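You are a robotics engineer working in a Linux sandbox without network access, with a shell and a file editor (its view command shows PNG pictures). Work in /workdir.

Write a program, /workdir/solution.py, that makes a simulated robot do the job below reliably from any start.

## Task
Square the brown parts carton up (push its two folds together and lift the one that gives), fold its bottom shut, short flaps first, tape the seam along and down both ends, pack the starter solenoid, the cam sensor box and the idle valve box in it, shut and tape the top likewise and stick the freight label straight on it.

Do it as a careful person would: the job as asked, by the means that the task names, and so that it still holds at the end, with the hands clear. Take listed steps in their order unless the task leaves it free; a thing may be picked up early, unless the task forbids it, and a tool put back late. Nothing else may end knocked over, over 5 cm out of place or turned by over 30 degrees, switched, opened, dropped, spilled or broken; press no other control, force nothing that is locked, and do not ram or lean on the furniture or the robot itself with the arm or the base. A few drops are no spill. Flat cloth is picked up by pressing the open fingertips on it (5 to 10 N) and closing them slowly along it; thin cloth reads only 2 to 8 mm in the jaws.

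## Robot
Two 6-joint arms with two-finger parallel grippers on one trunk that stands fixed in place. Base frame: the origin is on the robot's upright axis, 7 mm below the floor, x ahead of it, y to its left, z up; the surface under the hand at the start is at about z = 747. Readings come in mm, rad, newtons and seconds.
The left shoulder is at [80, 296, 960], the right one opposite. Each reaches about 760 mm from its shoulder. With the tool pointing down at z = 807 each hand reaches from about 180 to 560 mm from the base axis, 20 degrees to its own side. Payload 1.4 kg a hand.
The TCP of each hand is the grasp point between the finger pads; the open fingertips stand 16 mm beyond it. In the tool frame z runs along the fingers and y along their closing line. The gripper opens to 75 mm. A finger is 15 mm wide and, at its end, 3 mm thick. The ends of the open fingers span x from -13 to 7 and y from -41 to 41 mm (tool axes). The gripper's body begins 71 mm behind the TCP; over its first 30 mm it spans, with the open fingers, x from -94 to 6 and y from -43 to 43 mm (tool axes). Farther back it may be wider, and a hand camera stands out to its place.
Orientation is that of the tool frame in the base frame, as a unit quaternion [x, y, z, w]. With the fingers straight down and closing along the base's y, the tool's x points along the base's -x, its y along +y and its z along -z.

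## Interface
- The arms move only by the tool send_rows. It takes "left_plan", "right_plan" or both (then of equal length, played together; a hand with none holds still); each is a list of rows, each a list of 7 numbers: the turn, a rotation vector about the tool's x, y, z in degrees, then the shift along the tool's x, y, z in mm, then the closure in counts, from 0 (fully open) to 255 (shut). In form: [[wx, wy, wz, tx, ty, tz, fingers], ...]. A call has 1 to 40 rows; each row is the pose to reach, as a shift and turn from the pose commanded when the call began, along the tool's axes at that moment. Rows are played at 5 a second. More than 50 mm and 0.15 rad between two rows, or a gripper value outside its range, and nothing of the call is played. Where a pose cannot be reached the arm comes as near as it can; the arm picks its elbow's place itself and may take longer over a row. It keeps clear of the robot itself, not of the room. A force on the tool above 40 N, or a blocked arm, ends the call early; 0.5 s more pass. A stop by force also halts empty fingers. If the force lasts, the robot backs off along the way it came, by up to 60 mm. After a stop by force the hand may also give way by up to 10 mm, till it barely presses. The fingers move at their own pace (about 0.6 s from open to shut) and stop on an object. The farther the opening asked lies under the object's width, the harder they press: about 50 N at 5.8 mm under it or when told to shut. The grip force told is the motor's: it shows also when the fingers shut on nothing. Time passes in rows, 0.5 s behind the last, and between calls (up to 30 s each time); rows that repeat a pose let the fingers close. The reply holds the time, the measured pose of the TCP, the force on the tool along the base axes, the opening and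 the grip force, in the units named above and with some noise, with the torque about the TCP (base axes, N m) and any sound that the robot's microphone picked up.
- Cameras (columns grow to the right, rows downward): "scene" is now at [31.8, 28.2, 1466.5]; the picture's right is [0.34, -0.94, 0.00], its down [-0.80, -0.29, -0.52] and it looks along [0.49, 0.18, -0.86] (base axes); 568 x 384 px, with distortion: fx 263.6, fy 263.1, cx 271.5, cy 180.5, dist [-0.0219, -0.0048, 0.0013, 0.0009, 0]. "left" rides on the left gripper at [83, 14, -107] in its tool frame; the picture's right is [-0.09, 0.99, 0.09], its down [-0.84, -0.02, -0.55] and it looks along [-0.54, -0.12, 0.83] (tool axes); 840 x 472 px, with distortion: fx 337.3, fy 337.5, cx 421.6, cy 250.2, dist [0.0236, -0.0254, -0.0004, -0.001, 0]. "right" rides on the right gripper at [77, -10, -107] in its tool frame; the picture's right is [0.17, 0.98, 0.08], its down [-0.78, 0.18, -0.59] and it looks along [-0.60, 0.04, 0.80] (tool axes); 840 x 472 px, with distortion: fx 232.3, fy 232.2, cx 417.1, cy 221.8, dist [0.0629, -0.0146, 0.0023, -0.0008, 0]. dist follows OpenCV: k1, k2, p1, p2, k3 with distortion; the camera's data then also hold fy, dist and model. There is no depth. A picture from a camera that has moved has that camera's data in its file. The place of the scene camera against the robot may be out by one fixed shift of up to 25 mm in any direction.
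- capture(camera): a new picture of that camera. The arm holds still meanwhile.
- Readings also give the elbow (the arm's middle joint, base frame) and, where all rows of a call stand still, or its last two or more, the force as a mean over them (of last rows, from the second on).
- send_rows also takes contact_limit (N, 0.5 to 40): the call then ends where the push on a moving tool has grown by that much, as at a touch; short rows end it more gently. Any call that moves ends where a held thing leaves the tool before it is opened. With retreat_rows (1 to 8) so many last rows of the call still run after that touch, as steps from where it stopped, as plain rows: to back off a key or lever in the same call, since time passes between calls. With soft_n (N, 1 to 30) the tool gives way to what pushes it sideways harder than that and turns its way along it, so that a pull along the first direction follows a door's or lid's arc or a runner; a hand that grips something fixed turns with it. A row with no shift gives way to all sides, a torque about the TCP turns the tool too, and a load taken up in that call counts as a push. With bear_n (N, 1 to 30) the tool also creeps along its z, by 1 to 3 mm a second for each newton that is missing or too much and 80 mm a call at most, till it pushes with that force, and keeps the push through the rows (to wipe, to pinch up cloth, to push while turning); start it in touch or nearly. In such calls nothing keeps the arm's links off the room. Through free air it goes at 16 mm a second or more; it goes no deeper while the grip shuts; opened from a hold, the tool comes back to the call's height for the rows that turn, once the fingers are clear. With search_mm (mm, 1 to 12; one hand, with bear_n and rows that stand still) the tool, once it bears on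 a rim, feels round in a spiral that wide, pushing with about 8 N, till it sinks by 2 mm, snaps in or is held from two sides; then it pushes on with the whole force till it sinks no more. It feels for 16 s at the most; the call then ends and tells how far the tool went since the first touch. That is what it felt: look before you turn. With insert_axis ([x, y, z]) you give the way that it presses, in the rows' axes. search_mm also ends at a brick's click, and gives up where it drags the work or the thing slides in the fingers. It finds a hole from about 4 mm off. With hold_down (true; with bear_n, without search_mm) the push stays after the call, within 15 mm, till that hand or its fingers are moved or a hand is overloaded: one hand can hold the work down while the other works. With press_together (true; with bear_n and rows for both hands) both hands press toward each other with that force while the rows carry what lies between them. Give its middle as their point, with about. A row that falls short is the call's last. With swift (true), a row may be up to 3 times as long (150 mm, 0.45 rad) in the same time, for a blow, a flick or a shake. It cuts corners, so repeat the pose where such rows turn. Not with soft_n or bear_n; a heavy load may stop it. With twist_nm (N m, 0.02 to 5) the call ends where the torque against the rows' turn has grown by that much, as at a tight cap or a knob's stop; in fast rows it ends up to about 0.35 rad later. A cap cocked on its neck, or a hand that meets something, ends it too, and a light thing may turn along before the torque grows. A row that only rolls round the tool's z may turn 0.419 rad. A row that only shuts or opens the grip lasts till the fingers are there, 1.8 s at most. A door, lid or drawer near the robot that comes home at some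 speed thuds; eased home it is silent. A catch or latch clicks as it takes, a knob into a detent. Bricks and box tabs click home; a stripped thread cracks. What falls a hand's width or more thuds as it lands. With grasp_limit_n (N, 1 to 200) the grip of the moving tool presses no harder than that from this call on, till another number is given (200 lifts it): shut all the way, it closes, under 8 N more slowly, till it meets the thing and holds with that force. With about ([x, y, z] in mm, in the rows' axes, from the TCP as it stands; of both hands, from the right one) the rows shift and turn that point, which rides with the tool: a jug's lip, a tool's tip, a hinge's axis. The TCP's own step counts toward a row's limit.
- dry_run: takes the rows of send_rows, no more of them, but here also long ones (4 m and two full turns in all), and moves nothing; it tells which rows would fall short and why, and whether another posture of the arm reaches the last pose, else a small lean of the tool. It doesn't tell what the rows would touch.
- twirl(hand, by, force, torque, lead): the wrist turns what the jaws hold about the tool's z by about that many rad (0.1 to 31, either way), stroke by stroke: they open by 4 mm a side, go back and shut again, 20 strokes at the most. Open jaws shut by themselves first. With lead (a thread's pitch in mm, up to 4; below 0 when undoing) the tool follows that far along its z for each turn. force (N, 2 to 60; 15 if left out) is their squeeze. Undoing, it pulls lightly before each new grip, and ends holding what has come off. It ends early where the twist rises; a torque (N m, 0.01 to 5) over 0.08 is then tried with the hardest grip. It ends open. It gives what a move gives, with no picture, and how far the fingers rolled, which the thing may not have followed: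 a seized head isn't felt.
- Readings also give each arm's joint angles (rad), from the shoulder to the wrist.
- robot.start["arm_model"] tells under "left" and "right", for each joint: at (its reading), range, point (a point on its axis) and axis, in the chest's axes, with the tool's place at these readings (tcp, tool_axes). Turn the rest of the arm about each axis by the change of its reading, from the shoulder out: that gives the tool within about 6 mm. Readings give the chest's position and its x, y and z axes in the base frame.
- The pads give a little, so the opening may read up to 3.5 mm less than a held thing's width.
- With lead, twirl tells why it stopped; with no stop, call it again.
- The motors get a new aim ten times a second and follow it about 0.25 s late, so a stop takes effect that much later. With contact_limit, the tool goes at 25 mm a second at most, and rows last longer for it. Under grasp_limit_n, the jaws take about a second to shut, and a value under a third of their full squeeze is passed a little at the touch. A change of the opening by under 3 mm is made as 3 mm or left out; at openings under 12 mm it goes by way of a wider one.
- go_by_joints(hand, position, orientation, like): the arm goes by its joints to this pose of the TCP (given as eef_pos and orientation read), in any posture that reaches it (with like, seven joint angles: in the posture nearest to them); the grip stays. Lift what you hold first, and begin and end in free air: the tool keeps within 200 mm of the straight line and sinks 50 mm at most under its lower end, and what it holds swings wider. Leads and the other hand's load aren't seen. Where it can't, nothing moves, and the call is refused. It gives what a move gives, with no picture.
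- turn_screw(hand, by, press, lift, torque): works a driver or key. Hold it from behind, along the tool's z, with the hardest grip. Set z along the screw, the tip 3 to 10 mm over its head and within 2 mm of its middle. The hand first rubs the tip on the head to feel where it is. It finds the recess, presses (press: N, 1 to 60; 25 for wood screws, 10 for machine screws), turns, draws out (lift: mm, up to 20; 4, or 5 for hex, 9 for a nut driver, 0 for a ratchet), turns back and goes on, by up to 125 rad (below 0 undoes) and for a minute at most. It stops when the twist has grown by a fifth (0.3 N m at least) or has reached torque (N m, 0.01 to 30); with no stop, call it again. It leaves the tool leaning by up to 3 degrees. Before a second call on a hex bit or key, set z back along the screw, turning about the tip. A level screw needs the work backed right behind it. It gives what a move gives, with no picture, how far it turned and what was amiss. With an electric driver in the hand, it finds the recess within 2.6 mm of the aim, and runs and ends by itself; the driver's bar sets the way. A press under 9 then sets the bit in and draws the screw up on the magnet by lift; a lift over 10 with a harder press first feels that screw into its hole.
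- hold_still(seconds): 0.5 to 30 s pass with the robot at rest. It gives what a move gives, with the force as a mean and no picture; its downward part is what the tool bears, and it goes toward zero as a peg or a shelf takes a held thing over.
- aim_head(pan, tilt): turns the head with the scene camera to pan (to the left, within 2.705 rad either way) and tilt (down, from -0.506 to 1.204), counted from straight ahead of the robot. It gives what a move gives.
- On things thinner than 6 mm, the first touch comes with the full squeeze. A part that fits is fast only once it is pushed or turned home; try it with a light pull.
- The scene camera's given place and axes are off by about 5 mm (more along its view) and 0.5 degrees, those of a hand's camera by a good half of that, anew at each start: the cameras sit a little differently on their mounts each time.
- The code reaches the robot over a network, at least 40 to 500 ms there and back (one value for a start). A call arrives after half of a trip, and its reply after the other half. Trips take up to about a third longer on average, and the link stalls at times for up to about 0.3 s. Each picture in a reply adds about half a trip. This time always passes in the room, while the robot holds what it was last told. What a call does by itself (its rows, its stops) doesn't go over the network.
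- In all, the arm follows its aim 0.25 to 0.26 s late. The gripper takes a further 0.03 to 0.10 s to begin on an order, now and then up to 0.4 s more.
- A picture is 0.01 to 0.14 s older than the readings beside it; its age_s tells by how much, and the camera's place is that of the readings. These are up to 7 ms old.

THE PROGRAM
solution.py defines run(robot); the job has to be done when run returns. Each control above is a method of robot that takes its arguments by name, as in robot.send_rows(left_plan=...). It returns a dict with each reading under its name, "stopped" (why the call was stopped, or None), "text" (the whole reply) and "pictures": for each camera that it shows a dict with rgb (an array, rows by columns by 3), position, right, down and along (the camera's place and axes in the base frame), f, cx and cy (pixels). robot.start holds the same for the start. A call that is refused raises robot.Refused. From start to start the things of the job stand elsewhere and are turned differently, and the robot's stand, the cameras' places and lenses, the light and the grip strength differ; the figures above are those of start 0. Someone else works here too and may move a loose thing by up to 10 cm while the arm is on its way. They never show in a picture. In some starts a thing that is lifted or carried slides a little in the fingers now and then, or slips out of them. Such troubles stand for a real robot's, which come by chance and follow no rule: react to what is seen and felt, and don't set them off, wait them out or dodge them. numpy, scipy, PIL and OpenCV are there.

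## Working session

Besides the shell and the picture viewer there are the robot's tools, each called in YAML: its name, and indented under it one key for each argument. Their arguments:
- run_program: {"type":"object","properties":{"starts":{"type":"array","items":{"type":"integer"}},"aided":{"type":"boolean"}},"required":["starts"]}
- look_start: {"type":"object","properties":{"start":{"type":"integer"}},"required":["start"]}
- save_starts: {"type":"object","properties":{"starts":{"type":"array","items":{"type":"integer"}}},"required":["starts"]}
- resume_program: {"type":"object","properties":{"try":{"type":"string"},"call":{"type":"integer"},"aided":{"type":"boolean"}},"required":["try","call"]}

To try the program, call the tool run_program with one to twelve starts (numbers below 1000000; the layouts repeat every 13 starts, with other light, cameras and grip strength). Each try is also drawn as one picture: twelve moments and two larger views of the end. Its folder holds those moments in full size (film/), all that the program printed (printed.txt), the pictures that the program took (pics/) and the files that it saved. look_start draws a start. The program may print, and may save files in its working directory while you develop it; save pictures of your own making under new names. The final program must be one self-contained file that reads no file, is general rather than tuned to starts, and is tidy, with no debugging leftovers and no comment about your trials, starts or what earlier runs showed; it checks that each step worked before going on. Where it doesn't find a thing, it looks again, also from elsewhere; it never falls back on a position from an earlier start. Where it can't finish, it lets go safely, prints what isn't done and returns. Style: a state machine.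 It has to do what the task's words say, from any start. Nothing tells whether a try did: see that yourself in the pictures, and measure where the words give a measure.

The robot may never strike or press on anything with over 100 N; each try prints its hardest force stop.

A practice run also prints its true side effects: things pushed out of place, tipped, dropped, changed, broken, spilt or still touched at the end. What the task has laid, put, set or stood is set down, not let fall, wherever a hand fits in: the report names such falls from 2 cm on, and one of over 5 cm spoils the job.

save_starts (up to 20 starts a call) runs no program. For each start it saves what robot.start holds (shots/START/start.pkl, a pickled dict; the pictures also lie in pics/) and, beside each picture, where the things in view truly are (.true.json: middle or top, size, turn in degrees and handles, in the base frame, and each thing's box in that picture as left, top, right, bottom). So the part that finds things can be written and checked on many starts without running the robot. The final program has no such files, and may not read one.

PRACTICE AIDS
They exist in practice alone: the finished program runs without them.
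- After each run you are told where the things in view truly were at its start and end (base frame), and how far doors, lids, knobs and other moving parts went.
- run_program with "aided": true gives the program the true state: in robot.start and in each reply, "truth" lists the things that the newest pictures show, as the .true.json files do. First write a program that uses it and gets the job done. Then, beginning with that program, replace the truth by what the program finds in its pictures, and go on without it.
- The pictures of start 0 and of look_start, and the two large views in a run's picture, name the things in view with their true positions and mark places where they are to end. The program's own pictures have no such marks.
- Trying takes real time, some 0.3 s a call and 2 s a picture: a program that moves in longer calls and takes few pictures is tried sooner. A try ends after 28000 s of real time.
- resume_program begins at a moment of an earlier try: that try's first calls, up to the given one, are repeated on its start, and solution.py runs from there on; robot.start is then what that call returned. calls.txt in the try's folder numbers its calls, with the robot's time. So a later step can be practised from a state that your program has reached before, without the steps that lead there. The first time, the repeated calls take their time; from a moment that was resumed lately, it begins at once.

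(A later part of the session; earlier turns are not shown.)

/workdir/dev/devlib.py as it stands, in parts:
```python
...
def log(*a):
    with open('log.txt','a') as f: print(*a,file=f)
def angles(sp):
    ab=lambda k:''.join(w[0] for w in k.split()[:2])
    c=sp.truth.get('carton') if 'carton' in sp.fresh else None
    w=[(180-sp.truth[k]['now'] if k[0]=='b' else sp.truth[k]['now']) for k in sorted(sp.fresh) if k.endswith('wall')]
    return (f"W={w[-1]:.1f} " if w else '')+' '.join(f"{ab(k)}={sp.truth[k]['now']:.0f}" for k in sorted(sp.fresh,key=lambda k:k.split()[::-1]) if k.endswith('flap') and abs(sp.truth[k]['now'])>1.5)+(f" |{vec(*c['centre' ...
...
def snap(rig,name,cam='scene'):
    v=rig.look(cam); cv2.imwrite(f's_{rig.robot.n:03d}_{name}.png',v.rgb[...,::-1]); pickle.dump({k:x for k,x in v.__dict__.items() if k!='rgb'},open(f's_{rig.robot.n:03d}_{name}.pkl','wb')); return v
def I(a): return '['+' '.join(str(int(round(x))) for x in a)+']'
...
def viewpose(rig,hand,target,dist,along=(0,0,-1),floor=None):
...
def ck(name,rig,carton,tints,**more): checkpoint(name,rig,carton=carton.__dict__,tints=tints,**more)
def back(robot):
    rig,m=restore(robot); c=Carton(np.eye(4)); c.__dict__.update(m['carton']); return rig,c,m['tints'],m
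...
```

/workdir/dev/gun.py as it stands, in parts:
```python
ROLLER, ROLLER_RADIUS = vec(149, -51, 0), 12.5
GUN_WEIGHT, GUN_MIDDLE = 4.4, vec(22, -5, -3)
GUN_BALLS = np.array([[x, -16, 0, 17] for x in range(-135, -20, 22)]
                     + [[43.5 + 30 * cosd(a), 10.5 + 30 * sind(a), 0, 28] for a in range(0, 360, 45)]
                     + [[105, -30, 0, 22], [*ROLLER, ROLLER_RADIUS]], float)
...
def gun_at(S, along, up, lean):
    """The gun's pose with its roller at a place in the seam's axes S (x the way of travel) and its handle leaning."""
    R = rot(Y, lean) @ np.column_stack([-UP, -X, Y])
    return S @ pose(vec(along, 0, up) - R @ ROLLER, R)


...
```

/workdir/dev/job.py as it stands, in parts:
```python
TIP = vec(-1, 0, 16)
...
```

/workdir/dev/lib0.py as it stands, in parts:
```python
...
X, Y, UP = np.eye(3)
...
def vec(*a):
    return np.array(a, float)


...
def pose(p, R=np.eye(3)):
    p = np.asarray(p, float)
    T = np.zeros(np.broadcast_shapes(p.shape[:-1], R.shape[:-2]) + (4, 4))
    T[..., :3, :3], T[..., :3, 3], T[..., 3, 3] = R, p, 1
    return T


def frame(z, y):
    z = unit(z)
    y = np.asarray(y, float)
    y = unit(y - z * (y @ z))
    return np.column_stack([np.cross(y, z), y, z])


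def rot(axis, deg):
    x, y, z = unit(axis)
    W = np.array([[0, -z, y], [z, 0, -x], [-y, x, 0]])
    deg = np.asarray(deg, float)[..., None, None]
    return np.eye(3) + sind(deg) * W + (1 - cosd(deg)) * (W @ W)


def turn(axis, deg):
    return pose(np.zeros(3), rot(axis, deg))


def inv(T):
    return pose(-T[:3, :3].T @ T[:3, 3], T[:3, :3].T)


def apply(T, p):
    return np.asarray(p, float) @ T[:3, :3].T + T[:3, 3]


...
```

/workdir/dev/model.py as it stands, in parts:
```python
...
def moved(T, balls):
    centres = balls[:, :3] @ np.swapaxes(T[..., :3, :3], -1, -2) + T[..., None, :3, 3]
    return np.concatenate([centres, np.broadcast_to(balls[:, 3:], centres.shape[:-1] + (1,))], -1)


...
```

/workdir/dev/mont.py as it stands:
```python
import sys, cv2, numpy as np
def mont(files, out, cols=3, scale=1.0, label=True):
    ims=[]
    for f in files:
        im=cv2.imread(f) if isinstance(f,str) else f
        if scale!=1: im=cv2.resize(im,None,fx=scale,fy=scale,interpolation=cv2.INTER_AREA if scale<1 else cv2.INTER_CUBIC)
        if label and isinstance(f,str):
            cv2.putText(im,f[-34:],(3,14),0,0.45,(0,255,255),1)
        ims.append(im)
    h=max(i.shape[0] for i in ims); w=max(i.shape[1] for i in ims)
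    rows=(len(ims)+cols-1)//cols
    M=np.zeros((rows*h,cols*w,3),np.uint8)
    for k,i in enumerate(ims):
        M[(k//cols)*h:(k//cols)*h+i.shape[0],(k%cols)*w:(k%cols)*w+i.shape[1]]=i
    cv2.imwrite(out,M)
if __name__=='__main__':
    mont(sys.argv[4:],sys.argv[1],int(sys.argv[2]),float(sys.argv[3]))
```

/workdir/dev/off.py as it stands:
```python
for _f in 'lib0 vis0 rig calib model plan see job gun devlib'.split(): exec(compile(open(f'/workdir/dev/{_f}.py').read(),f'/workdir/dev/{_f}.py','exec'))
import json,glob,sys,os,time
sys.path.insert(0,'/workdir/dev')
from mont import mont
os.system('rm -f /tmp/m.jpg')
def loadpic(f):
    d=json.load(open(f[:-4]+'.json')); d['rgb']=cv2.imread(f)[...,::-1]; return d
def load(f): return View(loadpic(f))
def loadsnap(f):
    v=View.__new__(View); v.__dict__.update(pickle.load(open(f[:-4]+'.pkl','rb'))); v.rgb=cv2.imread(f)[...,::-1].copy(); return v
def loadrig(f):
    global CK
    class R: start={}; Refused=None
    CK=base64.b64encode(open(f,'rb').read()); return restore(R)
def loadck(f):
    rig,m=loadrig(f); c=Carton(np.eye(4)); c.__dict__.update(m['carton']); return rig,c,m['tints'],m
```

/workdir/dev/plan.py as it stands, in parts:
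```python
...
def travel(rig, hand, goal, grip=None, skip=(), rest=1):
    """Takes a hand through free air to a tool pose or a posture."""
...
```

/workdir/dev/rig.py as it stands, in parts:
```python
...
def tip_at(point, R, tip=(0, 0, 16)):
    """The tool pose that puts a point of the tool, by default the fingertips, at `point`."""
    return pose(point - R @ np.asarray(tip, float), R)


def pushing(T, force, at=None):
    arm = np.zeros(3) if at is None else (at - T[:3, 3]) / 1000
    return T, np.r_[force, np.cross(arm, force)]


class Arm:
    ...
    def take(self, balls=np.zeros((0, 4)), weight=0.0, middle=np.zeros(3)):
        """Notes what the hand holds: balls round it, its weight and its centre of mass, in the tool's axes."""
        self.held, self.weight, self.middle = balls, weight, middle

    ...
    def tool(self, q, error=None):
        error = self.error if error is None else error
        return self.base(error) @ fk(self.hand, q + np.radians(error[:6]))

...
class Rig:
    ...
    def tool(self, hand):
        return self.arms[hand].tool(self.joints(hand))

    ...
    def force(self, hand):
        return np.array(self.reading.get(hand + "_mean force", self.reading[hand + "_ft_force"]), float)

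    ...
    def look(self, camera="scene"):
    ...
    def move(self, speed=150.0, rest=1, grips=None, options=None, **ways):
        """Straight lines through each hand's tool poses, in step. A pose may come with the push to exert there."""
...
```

View /workdir/start0/pics/000_scene.png

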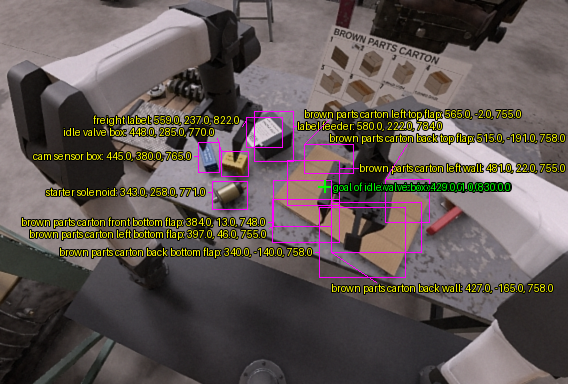

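View /workdir/runs/038_start8/film.png

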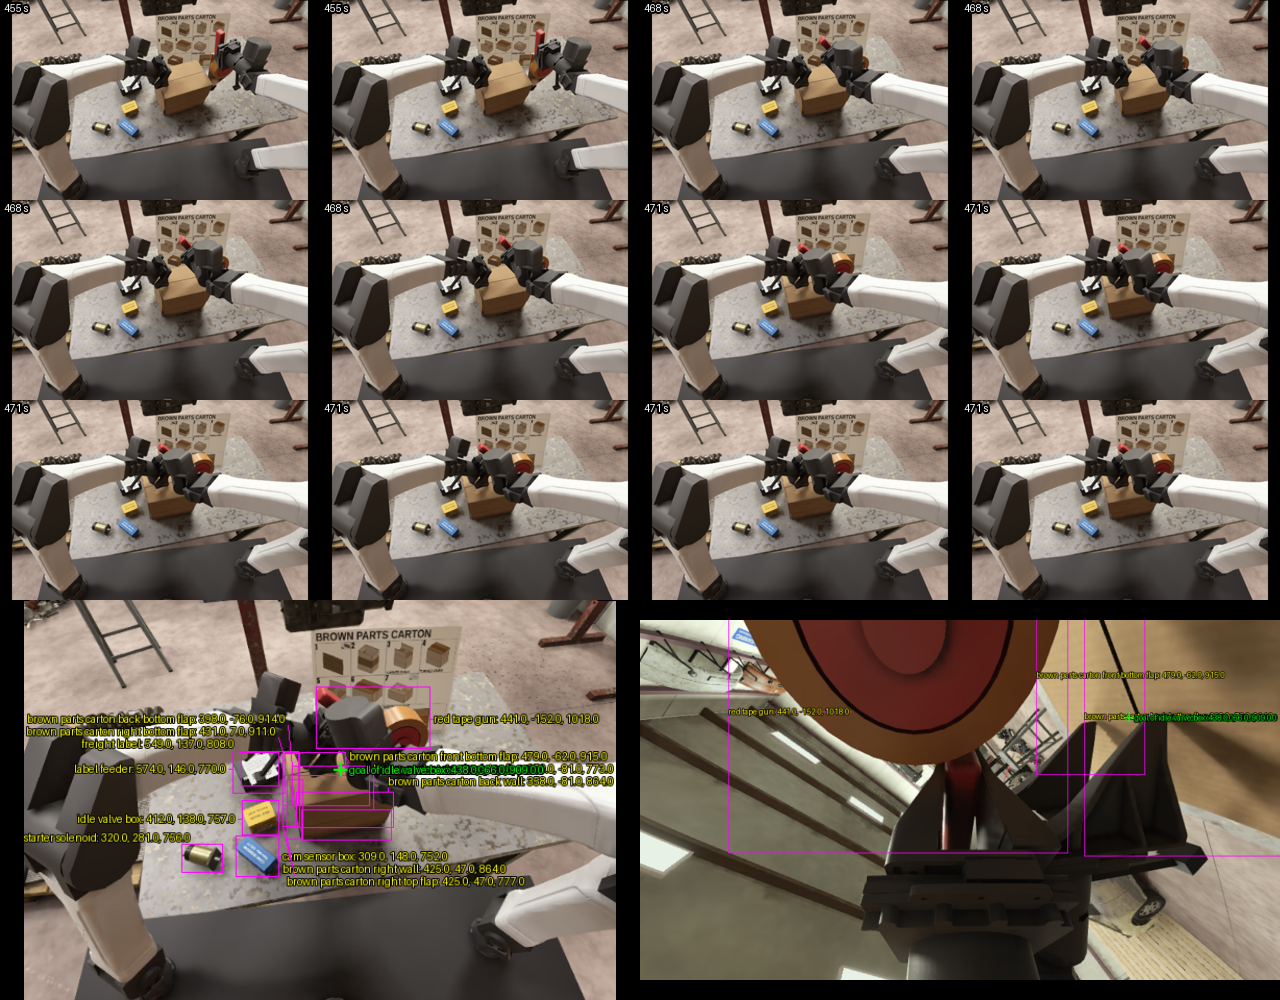

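```bash
cd /workdir; python3 dev/mont.py /tmp/m.jpg 2 1 runs/038_start8/pics/28[3579]_right.png runs/038_start8/pics/29[14]_right.png; cat runs/038_start8/printed.txt | head -50
```

```text
(no output)
```

View /tmp/m.jpg

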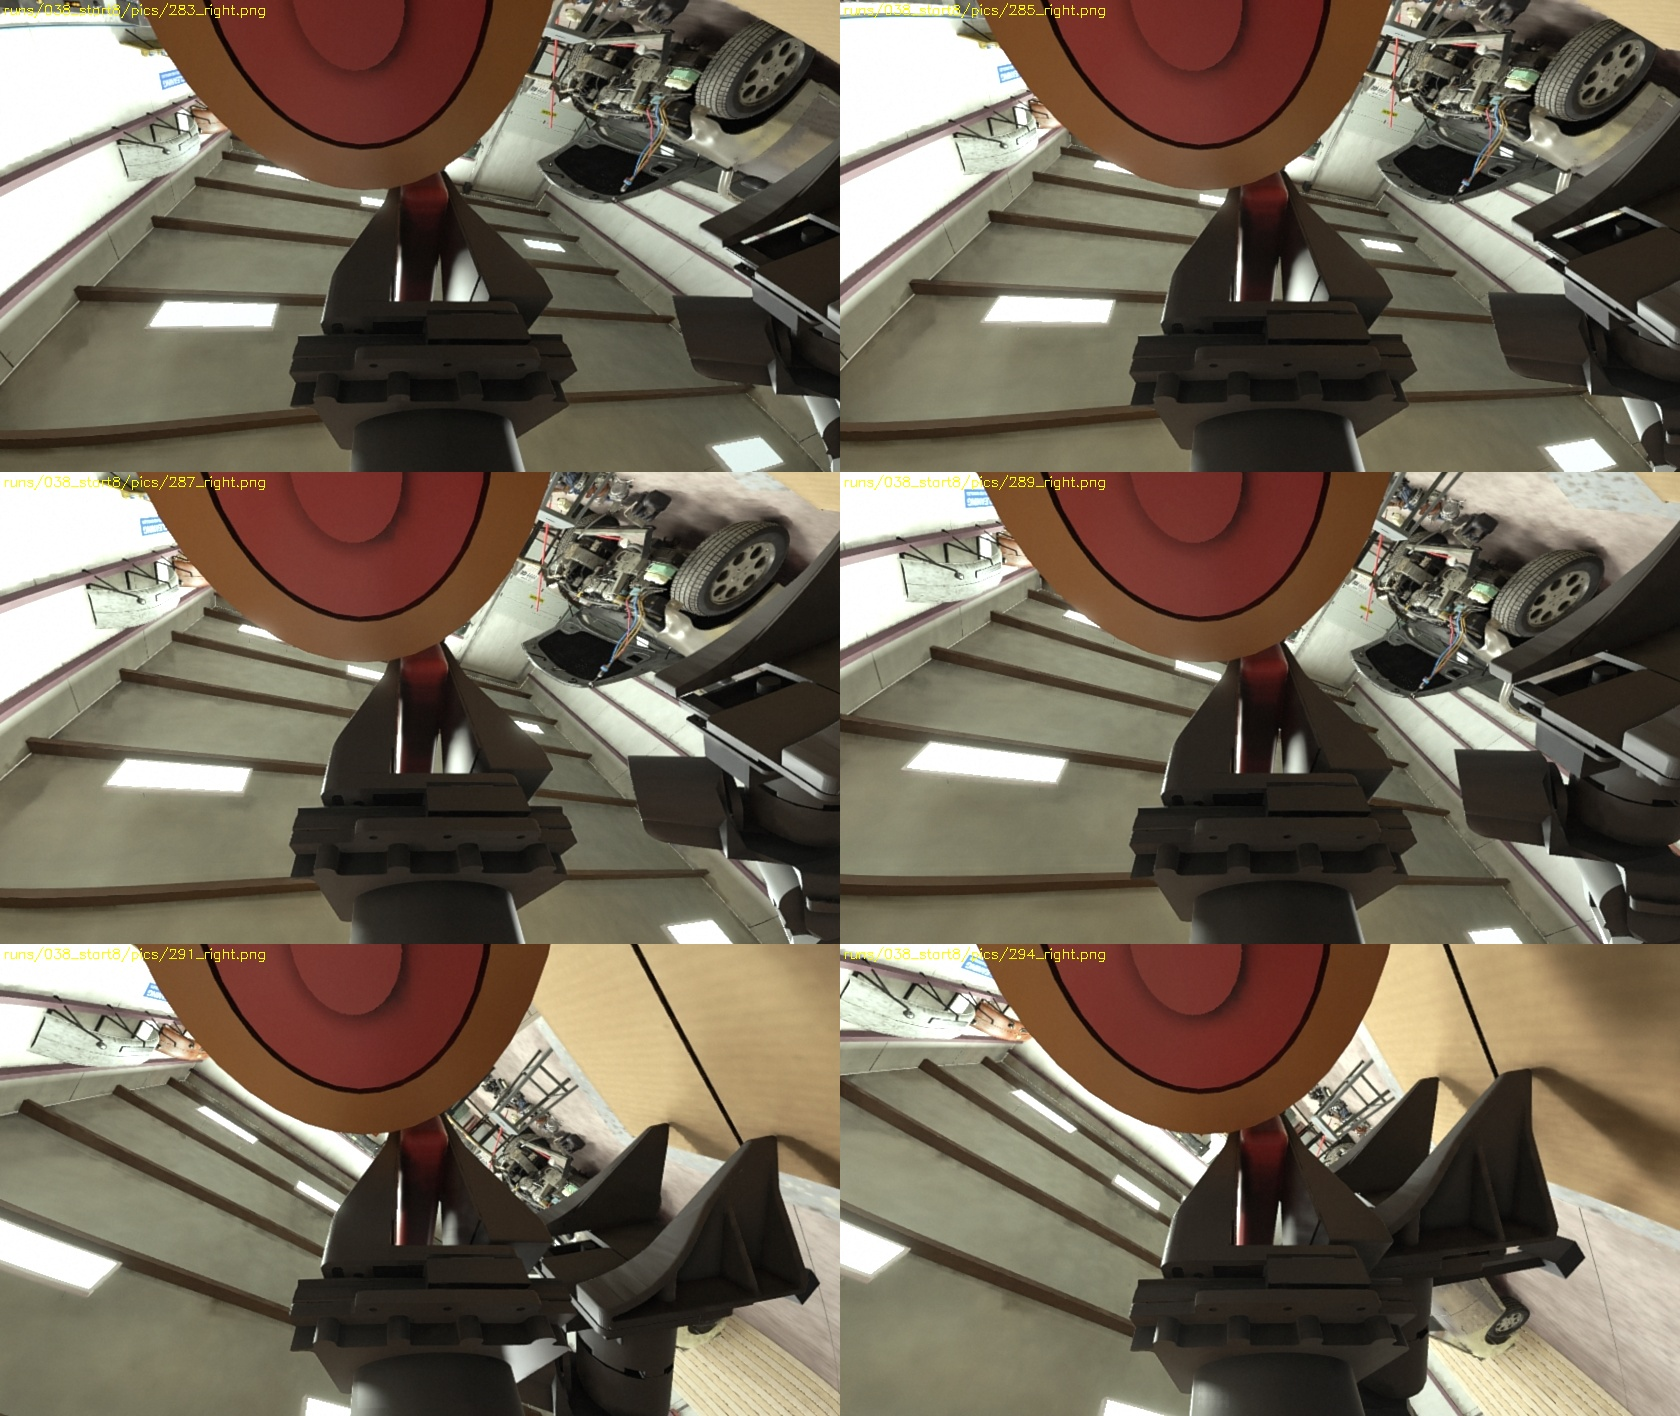

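```bash
cd /workdir; cat > dev/tp.py <<'E'
def taping(robot):
    rig,c,tints,m=back(robot); G,S=m['G'],m['S']
    if 'fixed' not in m: S=S@turn(UP,-1.5)
    rig.arms["right"].take(moved(inv(G), GUN_BALLS), GUN_WEIGHT, apply(inv(G), GUN_MIDDLE))
    known=set(rig.robot.truth)
    def key(s,z,lean,fs=0,fz=0):
        A=gun_at(S,s,z,lean); return pushing(A@G,S[:3,:3]@vec(fs,0,fz),apply(A,ROLLER))
    def hold(s,z=0,f=16,fs=0):
        P=S@tip_at(vec(s,0,z),rot(Y,52)@frame(-UP,-Y),TIP); return pushing(P,S[:3,:3]@vec(fs,0,-f),apply(P,TIP))
    def rep(tag):
        rig.look('left'); A=inv(S)@rig.tool('right')@inv(G)
        log(rig.robot.n,tag,I(apply(A,ROLLER)),'lean',round(math.degrees(math.atan2(-A[0,0],-A[2,0]))),'ax',I(57*A[[0,2],2]),'F',I(rig.force('right')@S[:3,:3]+4.4*UP),'L',I(apply(inv(S)@rig.tool('left'),TIP)),angles(rig.robot),[rig.robot.truth[k] for k in rig.robot.fresh-known if 'flap' not in k and 'wall' not in k])
    def go(*K,**k): rig.move(speed=60,rest=2,right=[key(*k) for k in K],**k); rep(K[-1])
    def save(name): ck(name,rig,c,tints,**{**{k:m[k] for k in 'ABG'},'S':S,'fixed':1})
    return rig,c,tints,m,G,S,key,hold,rep,go,save
E
cat > dev/e20.py <<'E'
def main(robot):
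    rig,c,tints,m,G,S,key,hold,rep,go,save=taping(robot)
    rig.move(speed=60,left=[hold(85,6,5),hold(45,6,5),hold(45)]); rep('in')
    go((-160,-55,15),(-129,-55,15),(-129,-55,15,4))
    go((-129,-25,20,4,1),(-129,0,25,3,1))
    go((-127,12,30,1,1),(-120,24,33,1,1))
    go((-95,22,35,1,0)); 
    go((-92,13,35,1,-8)); snap(rig,'top')
    go((-45,13,35,1,-10)); snap(rig,'top'); save('mid')
E
./b dev/tp.py,dev/e20.py runs/036_start8/ck_hold.pkl
```

```text
call 231
fake: 233 in [-170 -4 -55] lean 15 ax [-1 0] F [0 0 4] L [112 36 -105]  []
235 (-129, -55, 15, 4) [-90 -33 -12] lean 11 ax [-5 -8] F [0 0 4] L [112 36 -105]  []
237 (-129, 0, 25, 3, 1) [-101 -42 58] lean 22 ax [-4 -11] F [0 0 4] L [112 36 -105]  []
239 (-120, 24, 33, 1, 1) [-112 -33 79] lean 32 ax [-1 -10] F [0 0 4] L [112 36 -105]  []
241 (-95, 22, 35, 1, 0) [-84 -27 63] lean 33 ax [-1 -8] F [0 0 4] L [112 36 -105]  []
243 (-92, 13, 35, 1, -8) [-75 16 -19] lean 32 ax [-2 5] F [0 0 4] L [112 36 -105]  []
246 (-45, 13, 35, 1, -10) [-29 22 -29] lean 33 ax [-2 6] F [0 0 4] L [112 36 -105]  []
checkpoint mid 247 18.6 s
```

resume_program:
  try: "036_start8"
  call: 231
  aided: true

```text
start 8: the program ran to its end; ended at 476 s after 16 calls; force stops 0; side effects: wj carton back bottom is still touched; wj carton front bottom is still touched; wj tape gun is still touched; picture: runs/039_start8/film.png
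truly, at the start (base frame, mm): brown parts carton middle [378.0, -123.0, 734.0], turned -96.0 degrees; starter solenoid middle [320.0, 281.0, 756.0], turned 68.0 degrees; brown parts carton inside top [334.0, -118.0, 816.0], turned -96.0 degrees; cam sensor box middle [309.0, 148.0, 752.0], turned 46.0 degrees; idle valve box middle [412.0, 137.0, 757.0], turned 110.0 degrees; freight label middle [549.0, 137.0, 808.0], turned -69.0 degrees; brown parts carton left wall middle [382.0, -88.0, 741.0], turned to 2.0 degrees (shut 90.0, open 0.0); brown parts carton front bottom flap middle [287.0, -113.0, 734.0], turned to 0.0 degrees (shut 90.0, open 0.0); brown parts carton left bottom flap middle [295.0, -79.0, 741.0], turned to 0.0 degrees (shut 90.0, open 0.0); brown parts carton back wall middle [362.0, -282.0, 744.0], turned to 178.0 degrees (shut 90.0, open 0.0); brown parts carton front top flap middle [469.0, -132.0, 734.0], turned to 0.0 degrees (shut 90.0, open 0.0); brown parts carton left top flap middle [469.0, -97.0, 741.0], turned to 0.0 degrees (shut 90.0, open 0.0); brown parts carton back bottom flap middle [271.0, -272.0, 744.0], turned to 0.0 degrees (shut 90.0, open 0.0); brown parts carton back top flap middle [453.0, -291.0, 744.0], turned to 0.0 degrees (shut 90.0, open 0.0); label feeder middle [574.0, 146.0, 770.0], turned -69.0 degrees; red tape gun middle [470.0, -464.0, 761.0], turned -20.0 degrees
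truly, at the end (base frame, mm): brown parts carton middle [543.0, -112.0, 864.0], turned 103.0 degrees; starter solenoid middle [320.0, 281.0, 756.0], turned 68.0 degrees; brown parts carton inside top [464.0, -131.0, 909.0], turned 103.0 degrees; cam sensor box middle [309.0, 148.0, 752.0], turned 46.0 degrees; idle valve box middle [412.0, 138.0, 757.0], turned 109.0 degrees; freight label middle [549.0, 137.0, 808.0], turned -69.0 degrees; brown parts carton right bottom flap middle [446.0, -57.0, 911.0], turned to 90.1 degrees (shut 90.0, open 0.0); red tape gun middle [462.0, -131.0, 1074.0], turned -78.0 degrees; brown parts carton front bottom flap middle [504.0, -122.0, 914.0], turned to 90.3 degrees (shut 90.0, open 0.0); brown parts carton back bottom flap middle [424.0, -140.0, 914.0], turned to 90.3 degrees (shut 90.0, open 0.0); brown parts carton right wall middle [436.0, -17.0, 864.0], turned to 89.6 degrees (shut 90.0, open 0.0); brown parts carton back wall middle [384.0, -149.0, 864.0], turned to 90.4 degrees (shut 90.0, open 0.0); brown parts carton right top flap middle [437.0, -17.0, 777.0], turned to -0.0 degrees (shut 90.0, open 0.0); brown parts carton back top flap middle [385.0, -149.0, 773.0], turned to 0.9 degrees (shut 90.0, open 0.0); label feeder middle [574.0, 146.0, 770.0], turned -69.0 degrees; leaflet middle [776.0, -247.0, 865.0], turned -92.0 degrees
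truly, parts that move: brown parts carton left wall turns from 90 (shut) to 0 (open) degrees: 2 at the start, 2 to 89.6 on the way, 89.6 at the end; brown parts carton front bottom flap turns from 90 (shut) to 0 (open) degrees: 0 at the start, 0 to 90.3 on the way, 90.3 at the end; brown parts carton left bottom flap turns from 90 (shut) to 0 (open) degrees: 0 at the start, 0 to 90.1 on the way, 90.1 at the end; brown parts carton back wall turns from 90 (shut) to 0 (open) degrees: 178 at the start, 90.4 to 178 on the way, 90.4 at the end; brown parts carton front top flap turns from 90 (shut) to 0 (open) degrees: 0 at the start, 0 to 0.6 on the way, 0.6 at the end; brown parts carton left top flap turns from 90 (shut) to 0 (open) degrees: 0 at the start, 0 to 0 on the way, 0 at the end; brown parts carton back bottom flap turns from 90 (shut) to 0 (open) degrees: 0 at the start, 0 to 90.3 on the way, 90.3 at the end; brown parts carton back top flap turns from 90 (shut) to 0 (open) degrees: 0 at the start, 0 to 1 on the way, 0.9 at the end
```

```bash
cd /workdir; ./last; d=$(ls -d runs/* | tail -1); python3 dev/mont.py /tmp/m.jpg 2 0.8 $(ls $d/pics/*_left.png | tail -6)
```

```text
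/workdir/runs/039_start8
233 in [-157 30 -95] lean 12 ax [-2 7] F [-1 0 0] L [44 -4 4] W=89.6 bb=90 fb=90 lb=90 rb=90 |[ 543 -112  864] y103 t90 []
NOTE 234 ['heard: rip']
235 (-129, -55, 15, 4) [-130 -3 -53] lean 15 ax [0 0] F [-4 1 0] L [44 -4 4] W=89.6 bb=90 fb=90 lb=90 rb=90 |[ 543 -112  864] y103 t90 []
NOTE 236 ['heard: rip']
237 (-129, 0, 25, 3, 1) [-102 -13 9] lean 22 ax [-3 -3] F [0 -1 0] L [44 -4 4] W=89.6 bb=90 fb=90 lb=90 rb=90 |[ 543 -112  864] y103 t90 []
239 (-120, 24, 33, 1, 1) [-110 -9 33] lean 31 ax [-1 -2] F [0 1 0] L [44 -4 4] W=89.6 bb=90 fb=90 lb=90 rb=90 |[ 543 -112  864] y103 t90 []
241 (-95, 22, 35, 1, 0) [-84 -3 22] lean 33 ax [-1 -1] F [0 0 0] L [44 -4 4] W=89.6 bb=90 fb=90 lb=90 rb=90 |[ 543 -112  864] y103 t90 []
NOTE 242 ['heard: rip']
243 (-92, 13, 35, 1, -8) [-82 0 6] lean 33 ax [-1 1] F [0 1 8] L [44 -4 4] W=89.6 bb=90 fb=90 lb=90 rb=90 |[ 543 -112  864] y103 t90 []
NOTE 245 ['heard: rip, rip']
246 (-45, 13, 35, 1, -10) [-39 2 6] lean 34 ax [0 1] F [-1 0 8] L [44 -4 4] W=89.6 bb=90 fb=90 lb=90 rb=90 |[ 543 -112  864] y103 t90 []
checkpoint mid 247
```

View /tmp/m.jpg

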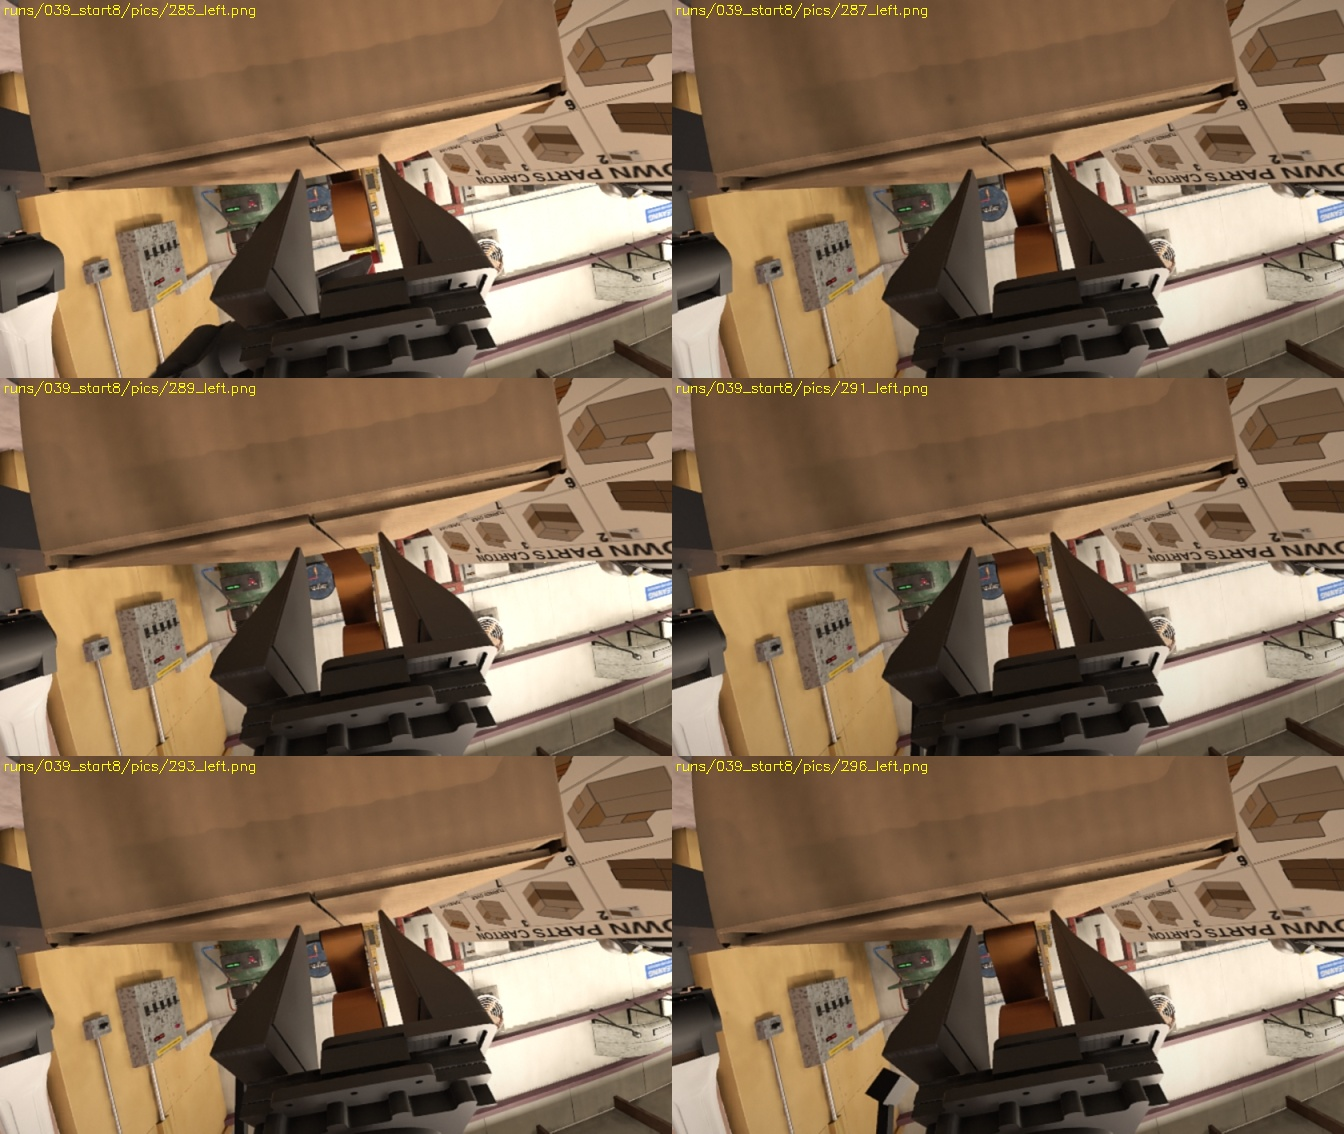

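```bash
cd /workdir; cat > dev/e21.py <<'E'
def main(robot):
    rig,c,tints,m,G,S,key,hold,rep,go,save=taping(robot)
    go((0,13,35,1,-10),left=[hold(90,3,10)])
    rig.move(speed=100,left=[hold(100,15,0),hold(170,70,0)]); rep('off')
    travel(rig,'left',viewpose(rig,'left',apply(S,[115,0,-30]),400,(0.0,-0.9,-0.25)),skip=('arm',)); rep('view')
    go((90,13,42,1,-10)); save('end')
    go((108,13,48,1,-4))
    go((127,8,52,0.5,-2))
    go((129,-20,55,0,-1))
    go((126,-55,55,-0.5,-1)); snap(rig,'wall')
    go((128,-62,42,-0.5,-1))
    go((130,-66,30,-0.5,-1))
    go((130,-66,22,-0.5,-3)); snap(rig,'wall'); save('cut')
E
./b dev/tp.py,dev/e21.py runs/039_start8/ck_mid.pkl | cut -c1-200 | tail -3
```

```text
268 (130, -66, 30, -0.5, -1) [129 -9 -46] lean 29 ax [1 -3] F [0 0 4] L [374 -30 10]  []
270 (130, -66, 22, -0.5, -3) [126 -4 -58] lean 22 ax [1 -1] F [0 0 4] L [374 -30 10]  []
checkpoint cut 271 30.0 s
```

resume_program:
  try: "039_start8"
  call: 247
  aided: true

```text
start 8: the program ran to its end; ended at 511 s after 24 calls; force stops 0; side effects: wj tape gun is still touched; picture: runs/040_start8/film.png
truly, at the start (base frame, mm): brown parts carton middle [378.0, -123.0, 734.0], turned -96.0 degrees; starter solenoid middle [320.0, 281.0, 756.0], turned 68.0 degrees; brown parts carton inside top [334.0, -118.0, 816.0], turned -96.0 degrees; cam sensor box middle [309.0, 148.0, 752.0], turned 46.0 degrees; idle valve box middle [412.0, 137.0, 757.0], turned 110.0 degrees; freight label middle [549.0, 137.0, 808.0], turned -69.0 degrees; brown parts carton left wall middle [382.0, -88.0, 741.0], turned to 2.0 degrees (shut 90.0, open 0.0); brown parts carton front bottom flap middle [287.0, -113.0, 734.0], turned to 0.0 degrees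 (shut 90.0, open 0.0); brown parts carton left bottom flap middle [295.0, -79.0, 741.0], turned to 0.0 degrees (shut 90.0, open 0.0); brown parts carton back wall middle [362.0, -282.0, 744.0], turned to 178.0 degrees (shut 90.0, open 0.0); brown parts carton front top flap middle [469.0, -132.0, 734.0], turned to 0.0 degrees (shut 90.0, open 0.0); brown parts carton left top flap middle [469.0, -97.0, 741.0], turned to 0.0 degrees (shut 90.0, open 0.0); brown parts carton back bottom flap middle [271.0, -272.0, 744.0], turned to 0.0 degrees (shut 90.0, open 0.0); brown parts carton back top flap middle [453.0, -291.0, 744.0], turned to 0.0 degrees (shut 90.0, open 0.0); label feeder middle [574.0, 146.0, 770.0], turned -69.0 degrees; red tape gun middle [470.0, -464.0, 761.0], turned -20.0 degrees
truly, at the end (base frame, mm): brown parts carton middle [551.0, -147.0, 864.0], turned 102.0 degrees; starter solenoid middle [320.0, 281.0, 756.0], turned 68.0 degrees; brown parts carton inside top [471.0, -164.0, 909.0], turned 102.0 degrees; cam sensor box middle [309.0, 148.0, 752.0], turned 46.0 degrees; idle valve box middle [412.0, 138.0, 757.0], turned 109.0 degrees; freight label middle [549.0, 137.0, 808.0], turned -69.0 degrees; red tape gun middle [428.0, 5.0, 988.0], turned -82.0 degrees; brown parts carton right bottom flap middle [455.0, -90.0, 911.0], turned to 90.1 degrees (shut 90.0, open 0.0); brown parts carton right wall middle [446.0, -50.0, 864.0], turned to 89.6 degrees (shut 90.0, open 0.0); brown parts carton back bottom flap middle [431.0, -172.0, 914.0], turned to 90.3 degrees (shut 90.0, open 0.0); brown parts carton front bottom flap middle [511.0, -156.0, 914.0], turned to 90.3 degrees (shut 90.0, open 0.0); brown parts carton right top flap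 middle [446.0, -50.0, 777.0], turned to -0.0 degrees (shut 90.0, open 0.0); label feeder middle [574.0, 146.0, 770.0], turned -69.0 degrees; brown parts carton back wall middle [391.0, -181.0, 864.0], turned to 90.4 degrees (shut 90.0, open 0.0); brown parts carton left bottom flap middle [487.0, -238.0, 911.0], turned to 90.0 degrees (shut 90.0, open 0.0); brown parts carton back top flap middle [391.0, -181.0, 773.0], turned to 0.7 degrees (shut 90.0, open 0.0)
truly, parts that move: brown parts carton left wall turns from 90 (shut) to 0 (open) degrees: 2 at the start, 2 to 89.6 on the way, 89.6 at the end; brown parts carton front bottom flap turns from 90 (shut) to 0 (open) degrees: 0 at the start, 0 to 90.3 on the way, 90.3 at the end; brown parts carton left bottom flap turns from 90 (shut) to 0 (open) degrees: 0 at the start, 0 to 90.1 on the way, 90 at the end; brown parts carton back wall turns from 90 (shut) to 0 (open) degrees: 178 at the start, 90.4 to 178 on the way, 90.4 at the end; brown parts carton front top flap turns from 90 (shut) to 0 (open) degrees: 0 at the start, 0 to 0.8 on the way, 0.8 at the end; brown parts carton left top flap turns from 90 (shut) to 0 (open) degrees: 0 at the start, 0 to 0 on the way, 0 at the end; brown parts carton back bottom flap turns from 90 (shut) to 0 (open) degrees: 0 at the start, 0 to 90.3 on the way, 90.3 at the end; brown parts carton back top flap turns from 90 (shut) to 0 (open) degrees: 0 at the start, 0 to 0.9 on the way, 0.7 at the end
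```

```bash
cd /workdir; ./last; d=$(ls -d runs/* | tail -1); python3 dev/mont.py /tmp/m.jpg 3 0.6 $(ls $d/pics/*_left.png | tail -9)
```

```text
/workdir/runs/040_start8
NOTE 248 ['heard: rip']
249 (0, 13, 35, 1, -10) [4 2 6] lean 34 ax [-1 1] F [-2 1 8] L [86 -3 6] W=89.6 bb=90 fb=90 lb=90 rb=90 |[ 543 -112  864] y103 t90 []
251 off [4 2 6] lean 34 ax [-1 1] F [-2 1 10] L [169 1 67] W=89.6 bb=90 fb=90 lb=90 rb=90 |[ 544 -112  864] y103 t90 []
253 view [5 2 6] lean 34 ax [0 1] F [-2 0 9] L [373 -28 11] W=89.6 bb=90 fb=90 lb=90 rb=90 |[ 544 -112  864] y103 t90 []
NOTE 254 ['heard: rip, rip']
255 (90, 13, 42, 1, -10) [103 -3 6] lean 39 ax [-1 0] F [-2 1 8] L [373 -28 11] W=89.7 bb=90 fb=90 lb=90 rb=90 |[ 544 -112  864] y103 t90 []
checkpoint end 255
257 (108, 13, 48, 1, -4) [126 0 -10] lean 45 ax [-2 1] F [-1 1 -1] L [373 -28 11] W=89.6 bb=90 fb=90 lb=90 rb=90 |[ 545 -117  864] y104 t90 []
259 (127, 8, 52, 0.5, -2) [137 -1 -3] lean 50 ax [-1 0] F [-1 1 1] L [373 -28 10] W=89.6 bb=90 fb=90 lb=90 rb=90 |[ 545 -117  864] y104 t90 []
261 (129, -20, 55, 0, -1) [132 -1 -23] lean 54 ax [0 0] F [0 0 0] L [373 -28 10] W=89.6 bb=90 fb=90 lb=90 rb=90 |[ 545 -117  864] y104 t90 []
263 (126, -55, 55, -0.5, -1) [125 2 -58] lean 55 ax [1 0] F [-1 1 1] L [373 -28 10] W=89.6 bb=90 fb=90 lb=90 rb=90 |[ 545 -117  864] y104 t90 []
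266 (128, -62, 42, -0.5, -1) [124 3 -68] lean 43 ax [0 1] F [2 -1 0] L [373 -28 10] W=89.6 bb=90 fb=90 lb=90 rb=90 |[ 545 -117  864] y104 t90 []
268 (130, -66, 30, -0.5, -1) [131 1 -69] lean 30 ax [0 0] F [2 -1 0] L [373 -29 10] W=89.6 bb=90 fb=90 lb=90 rb=90 |[ 546 -120  864] y103 t90 []
270 (130, -66, 22, -0.5, -3) [126 10 -82] lean 24 ax [0 2] F [2 -1 0] L [373 -28 10] W=89.6 bb=90 fb=90 lb=90 rb=90 |[ 551 -147  864] y102 t90 []
checkpoint cut 271
```

View /tmp/m.jpg

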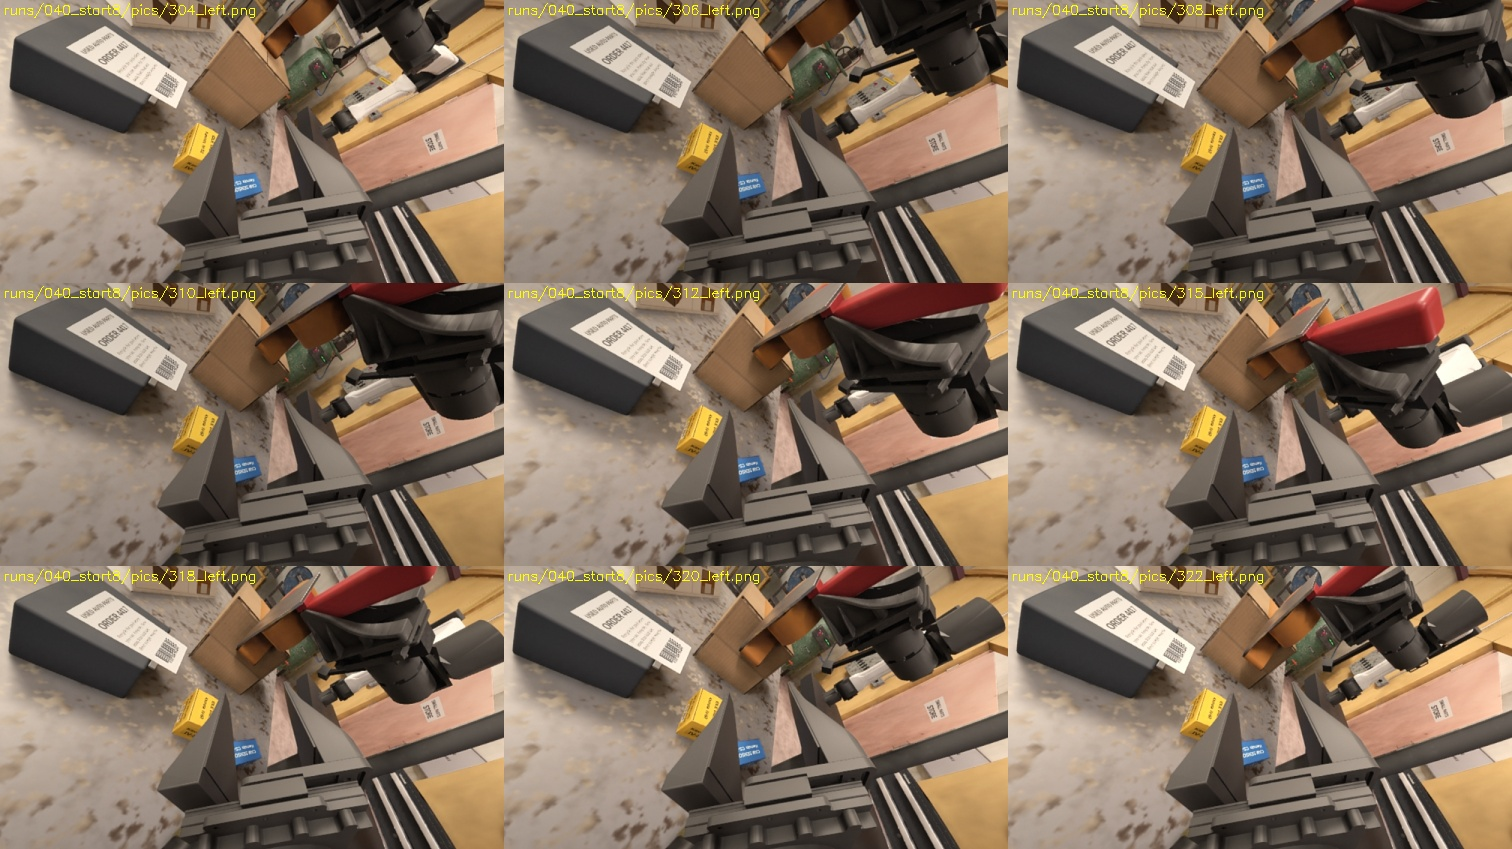

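```bash
cd /workdir; d=runs/040_start8; ./crop 290 0 560 230 2 3 $d/pics/3{10,15,18,20,22}_left.png; cp /tmp/m.jpg /tmp/m1.jpg; ls $d/film; ./crop 150 20 450 260 2.5 2 $d/s_*.png
```

```text
00_455s.png
01_455s.png
02_476s.png
03_476s.png
04_502s.png
05_502s.png
06_503s.png
07_503s.png
08_510s.png
09_510s.png
10_511s.png
11_511s.png
```

View /tmp/m1.jpg

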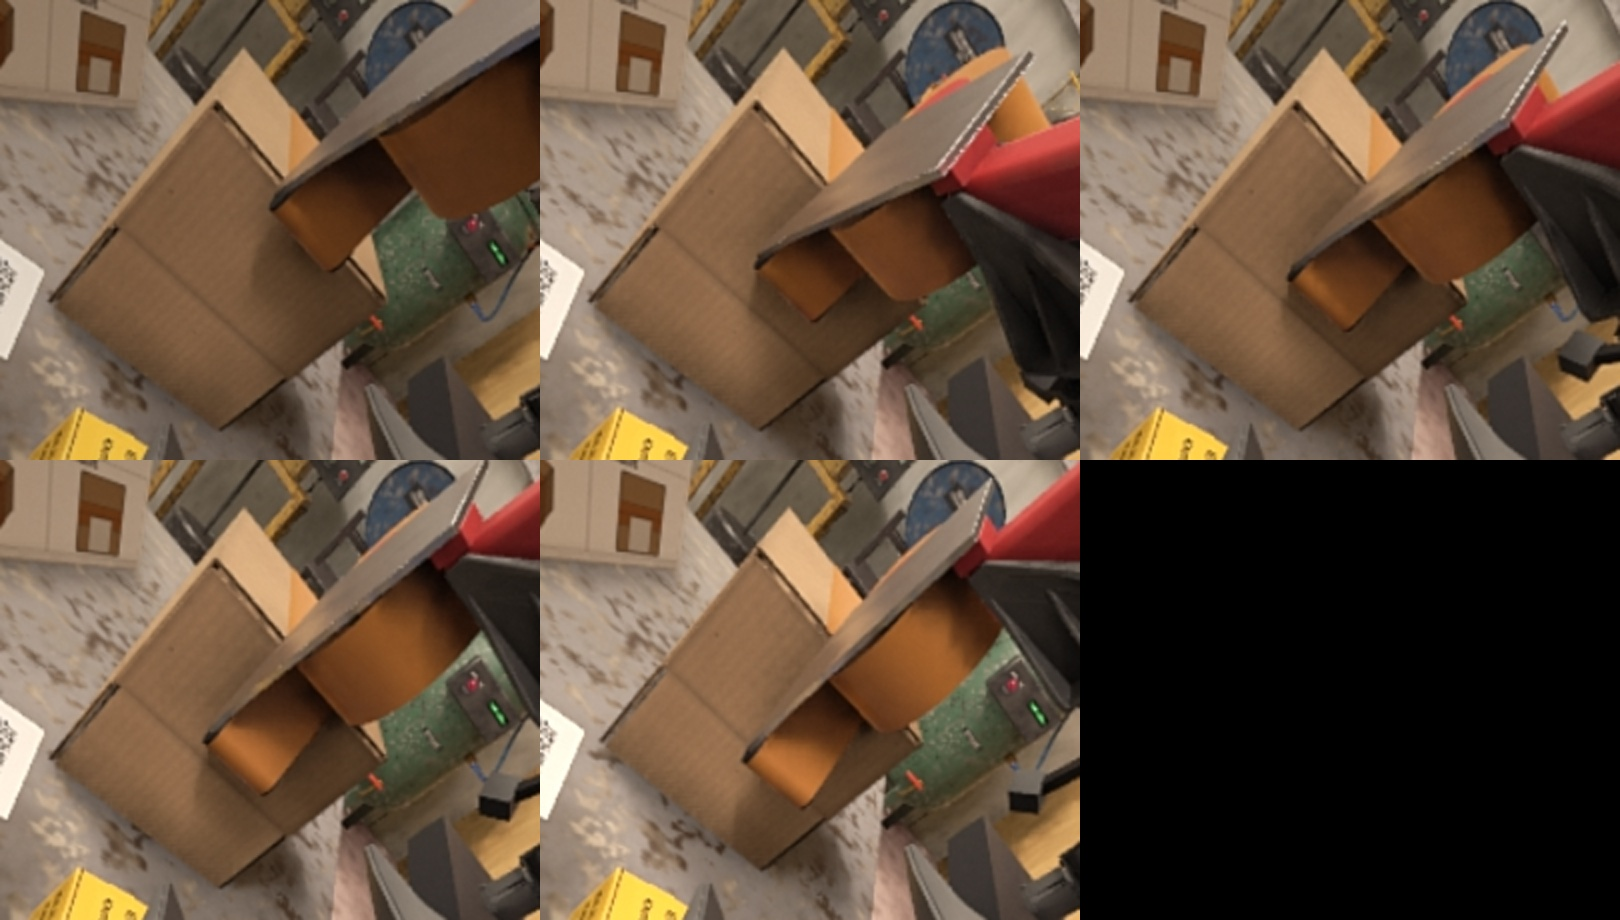

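View /tmp/m.jpg

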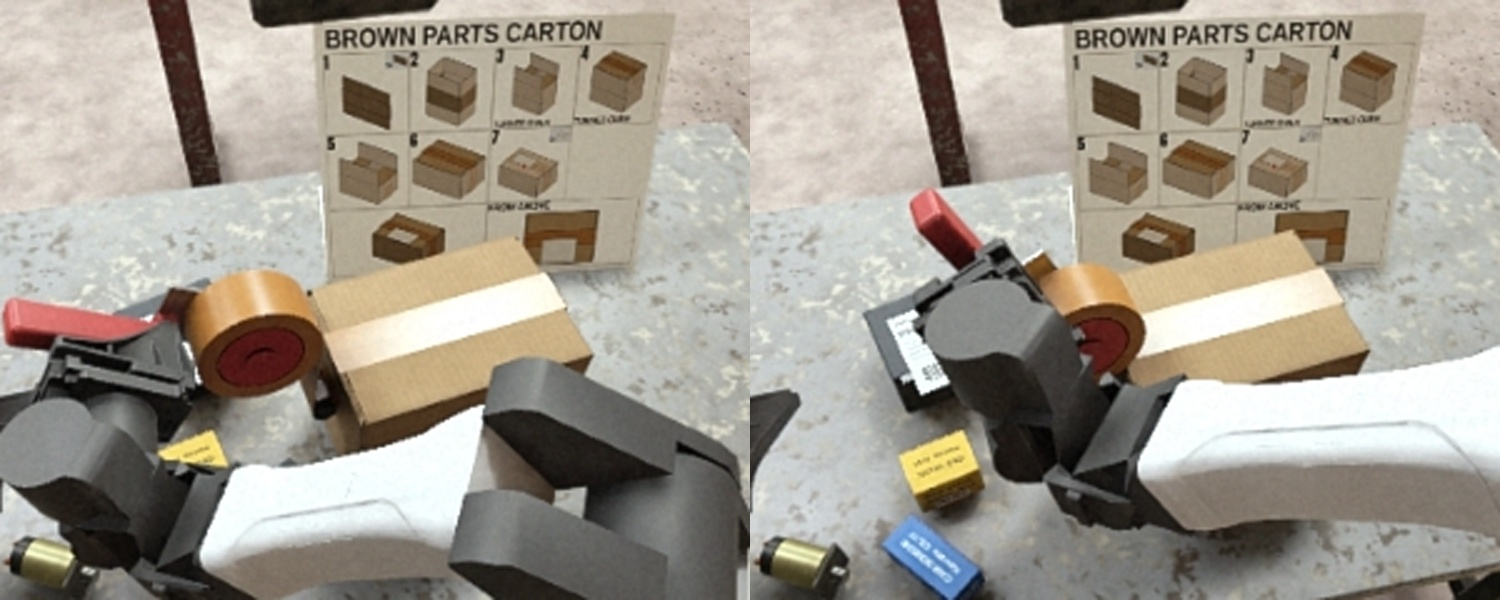

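```bash
cd /workdir; ls runs/*/s_*gun* runs/*/s_*held* 2>/dev/null; ls runs/00[2-5]*/ | head -80
```

```text
runs/035_start8/s_194_gun.pkl
runs/035_start8/s_194_gun.png
runs/036_start8/s_215_gun.pkl
runs/036_start8/s_215_gun.png
runs/036_start8/s_220_held.pkl
runs/036_start8/s_220_held.png
runs/002_start1/:
pics

runs/003_start8/:
calls.txt
film
film.png
pics
printed.txt
solution.py

runs/004_start8/:
calls.txt
film
film.png
pics
printed.txt
solution.py

runs/005_start1/:
calls.txt
film
film.png
log.pkl
pics
printed.txt
solution.py

runs/005_start17/:
calls.txt
film
film.png
log.pkl
pics
printed.txt
solution.py

runs/005_start8/:
calls.txt
film
film.png
log.pkl
pics
printed.txt
solution.py
```

```bash
cd /workdir; cat > /tmp/a.py <<'E'
exec(open('/workdir/dev/off.py').read())
A=pose([470,-464,761],rot(UP,-20)); P=apply(A,[130,-35,0]); out=[]
for f in glob.glob('runs/0*_start8/pics/*_right.png'):
    d=json.load(open(f[:-4]+'.json')); p=np.array(d['position']); r=P-p; n=np.linalg.norm(r)
    if r@np.array(d['along'])/n>0.7 and r[2]/n<-0.85: out.append((round(n),f))
print(sorted(out)[:5])
E
python3 /tmp/a.py
```

```text
[(189, 'runs/014_start8/pics/086_right.png'), (198, 'runs/003_start8/pics/020_right.png'), (271, 'runs/004_start8/pics/004_right.png'), (298, 'runs/014_start8/pics/089_right.png')]
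```

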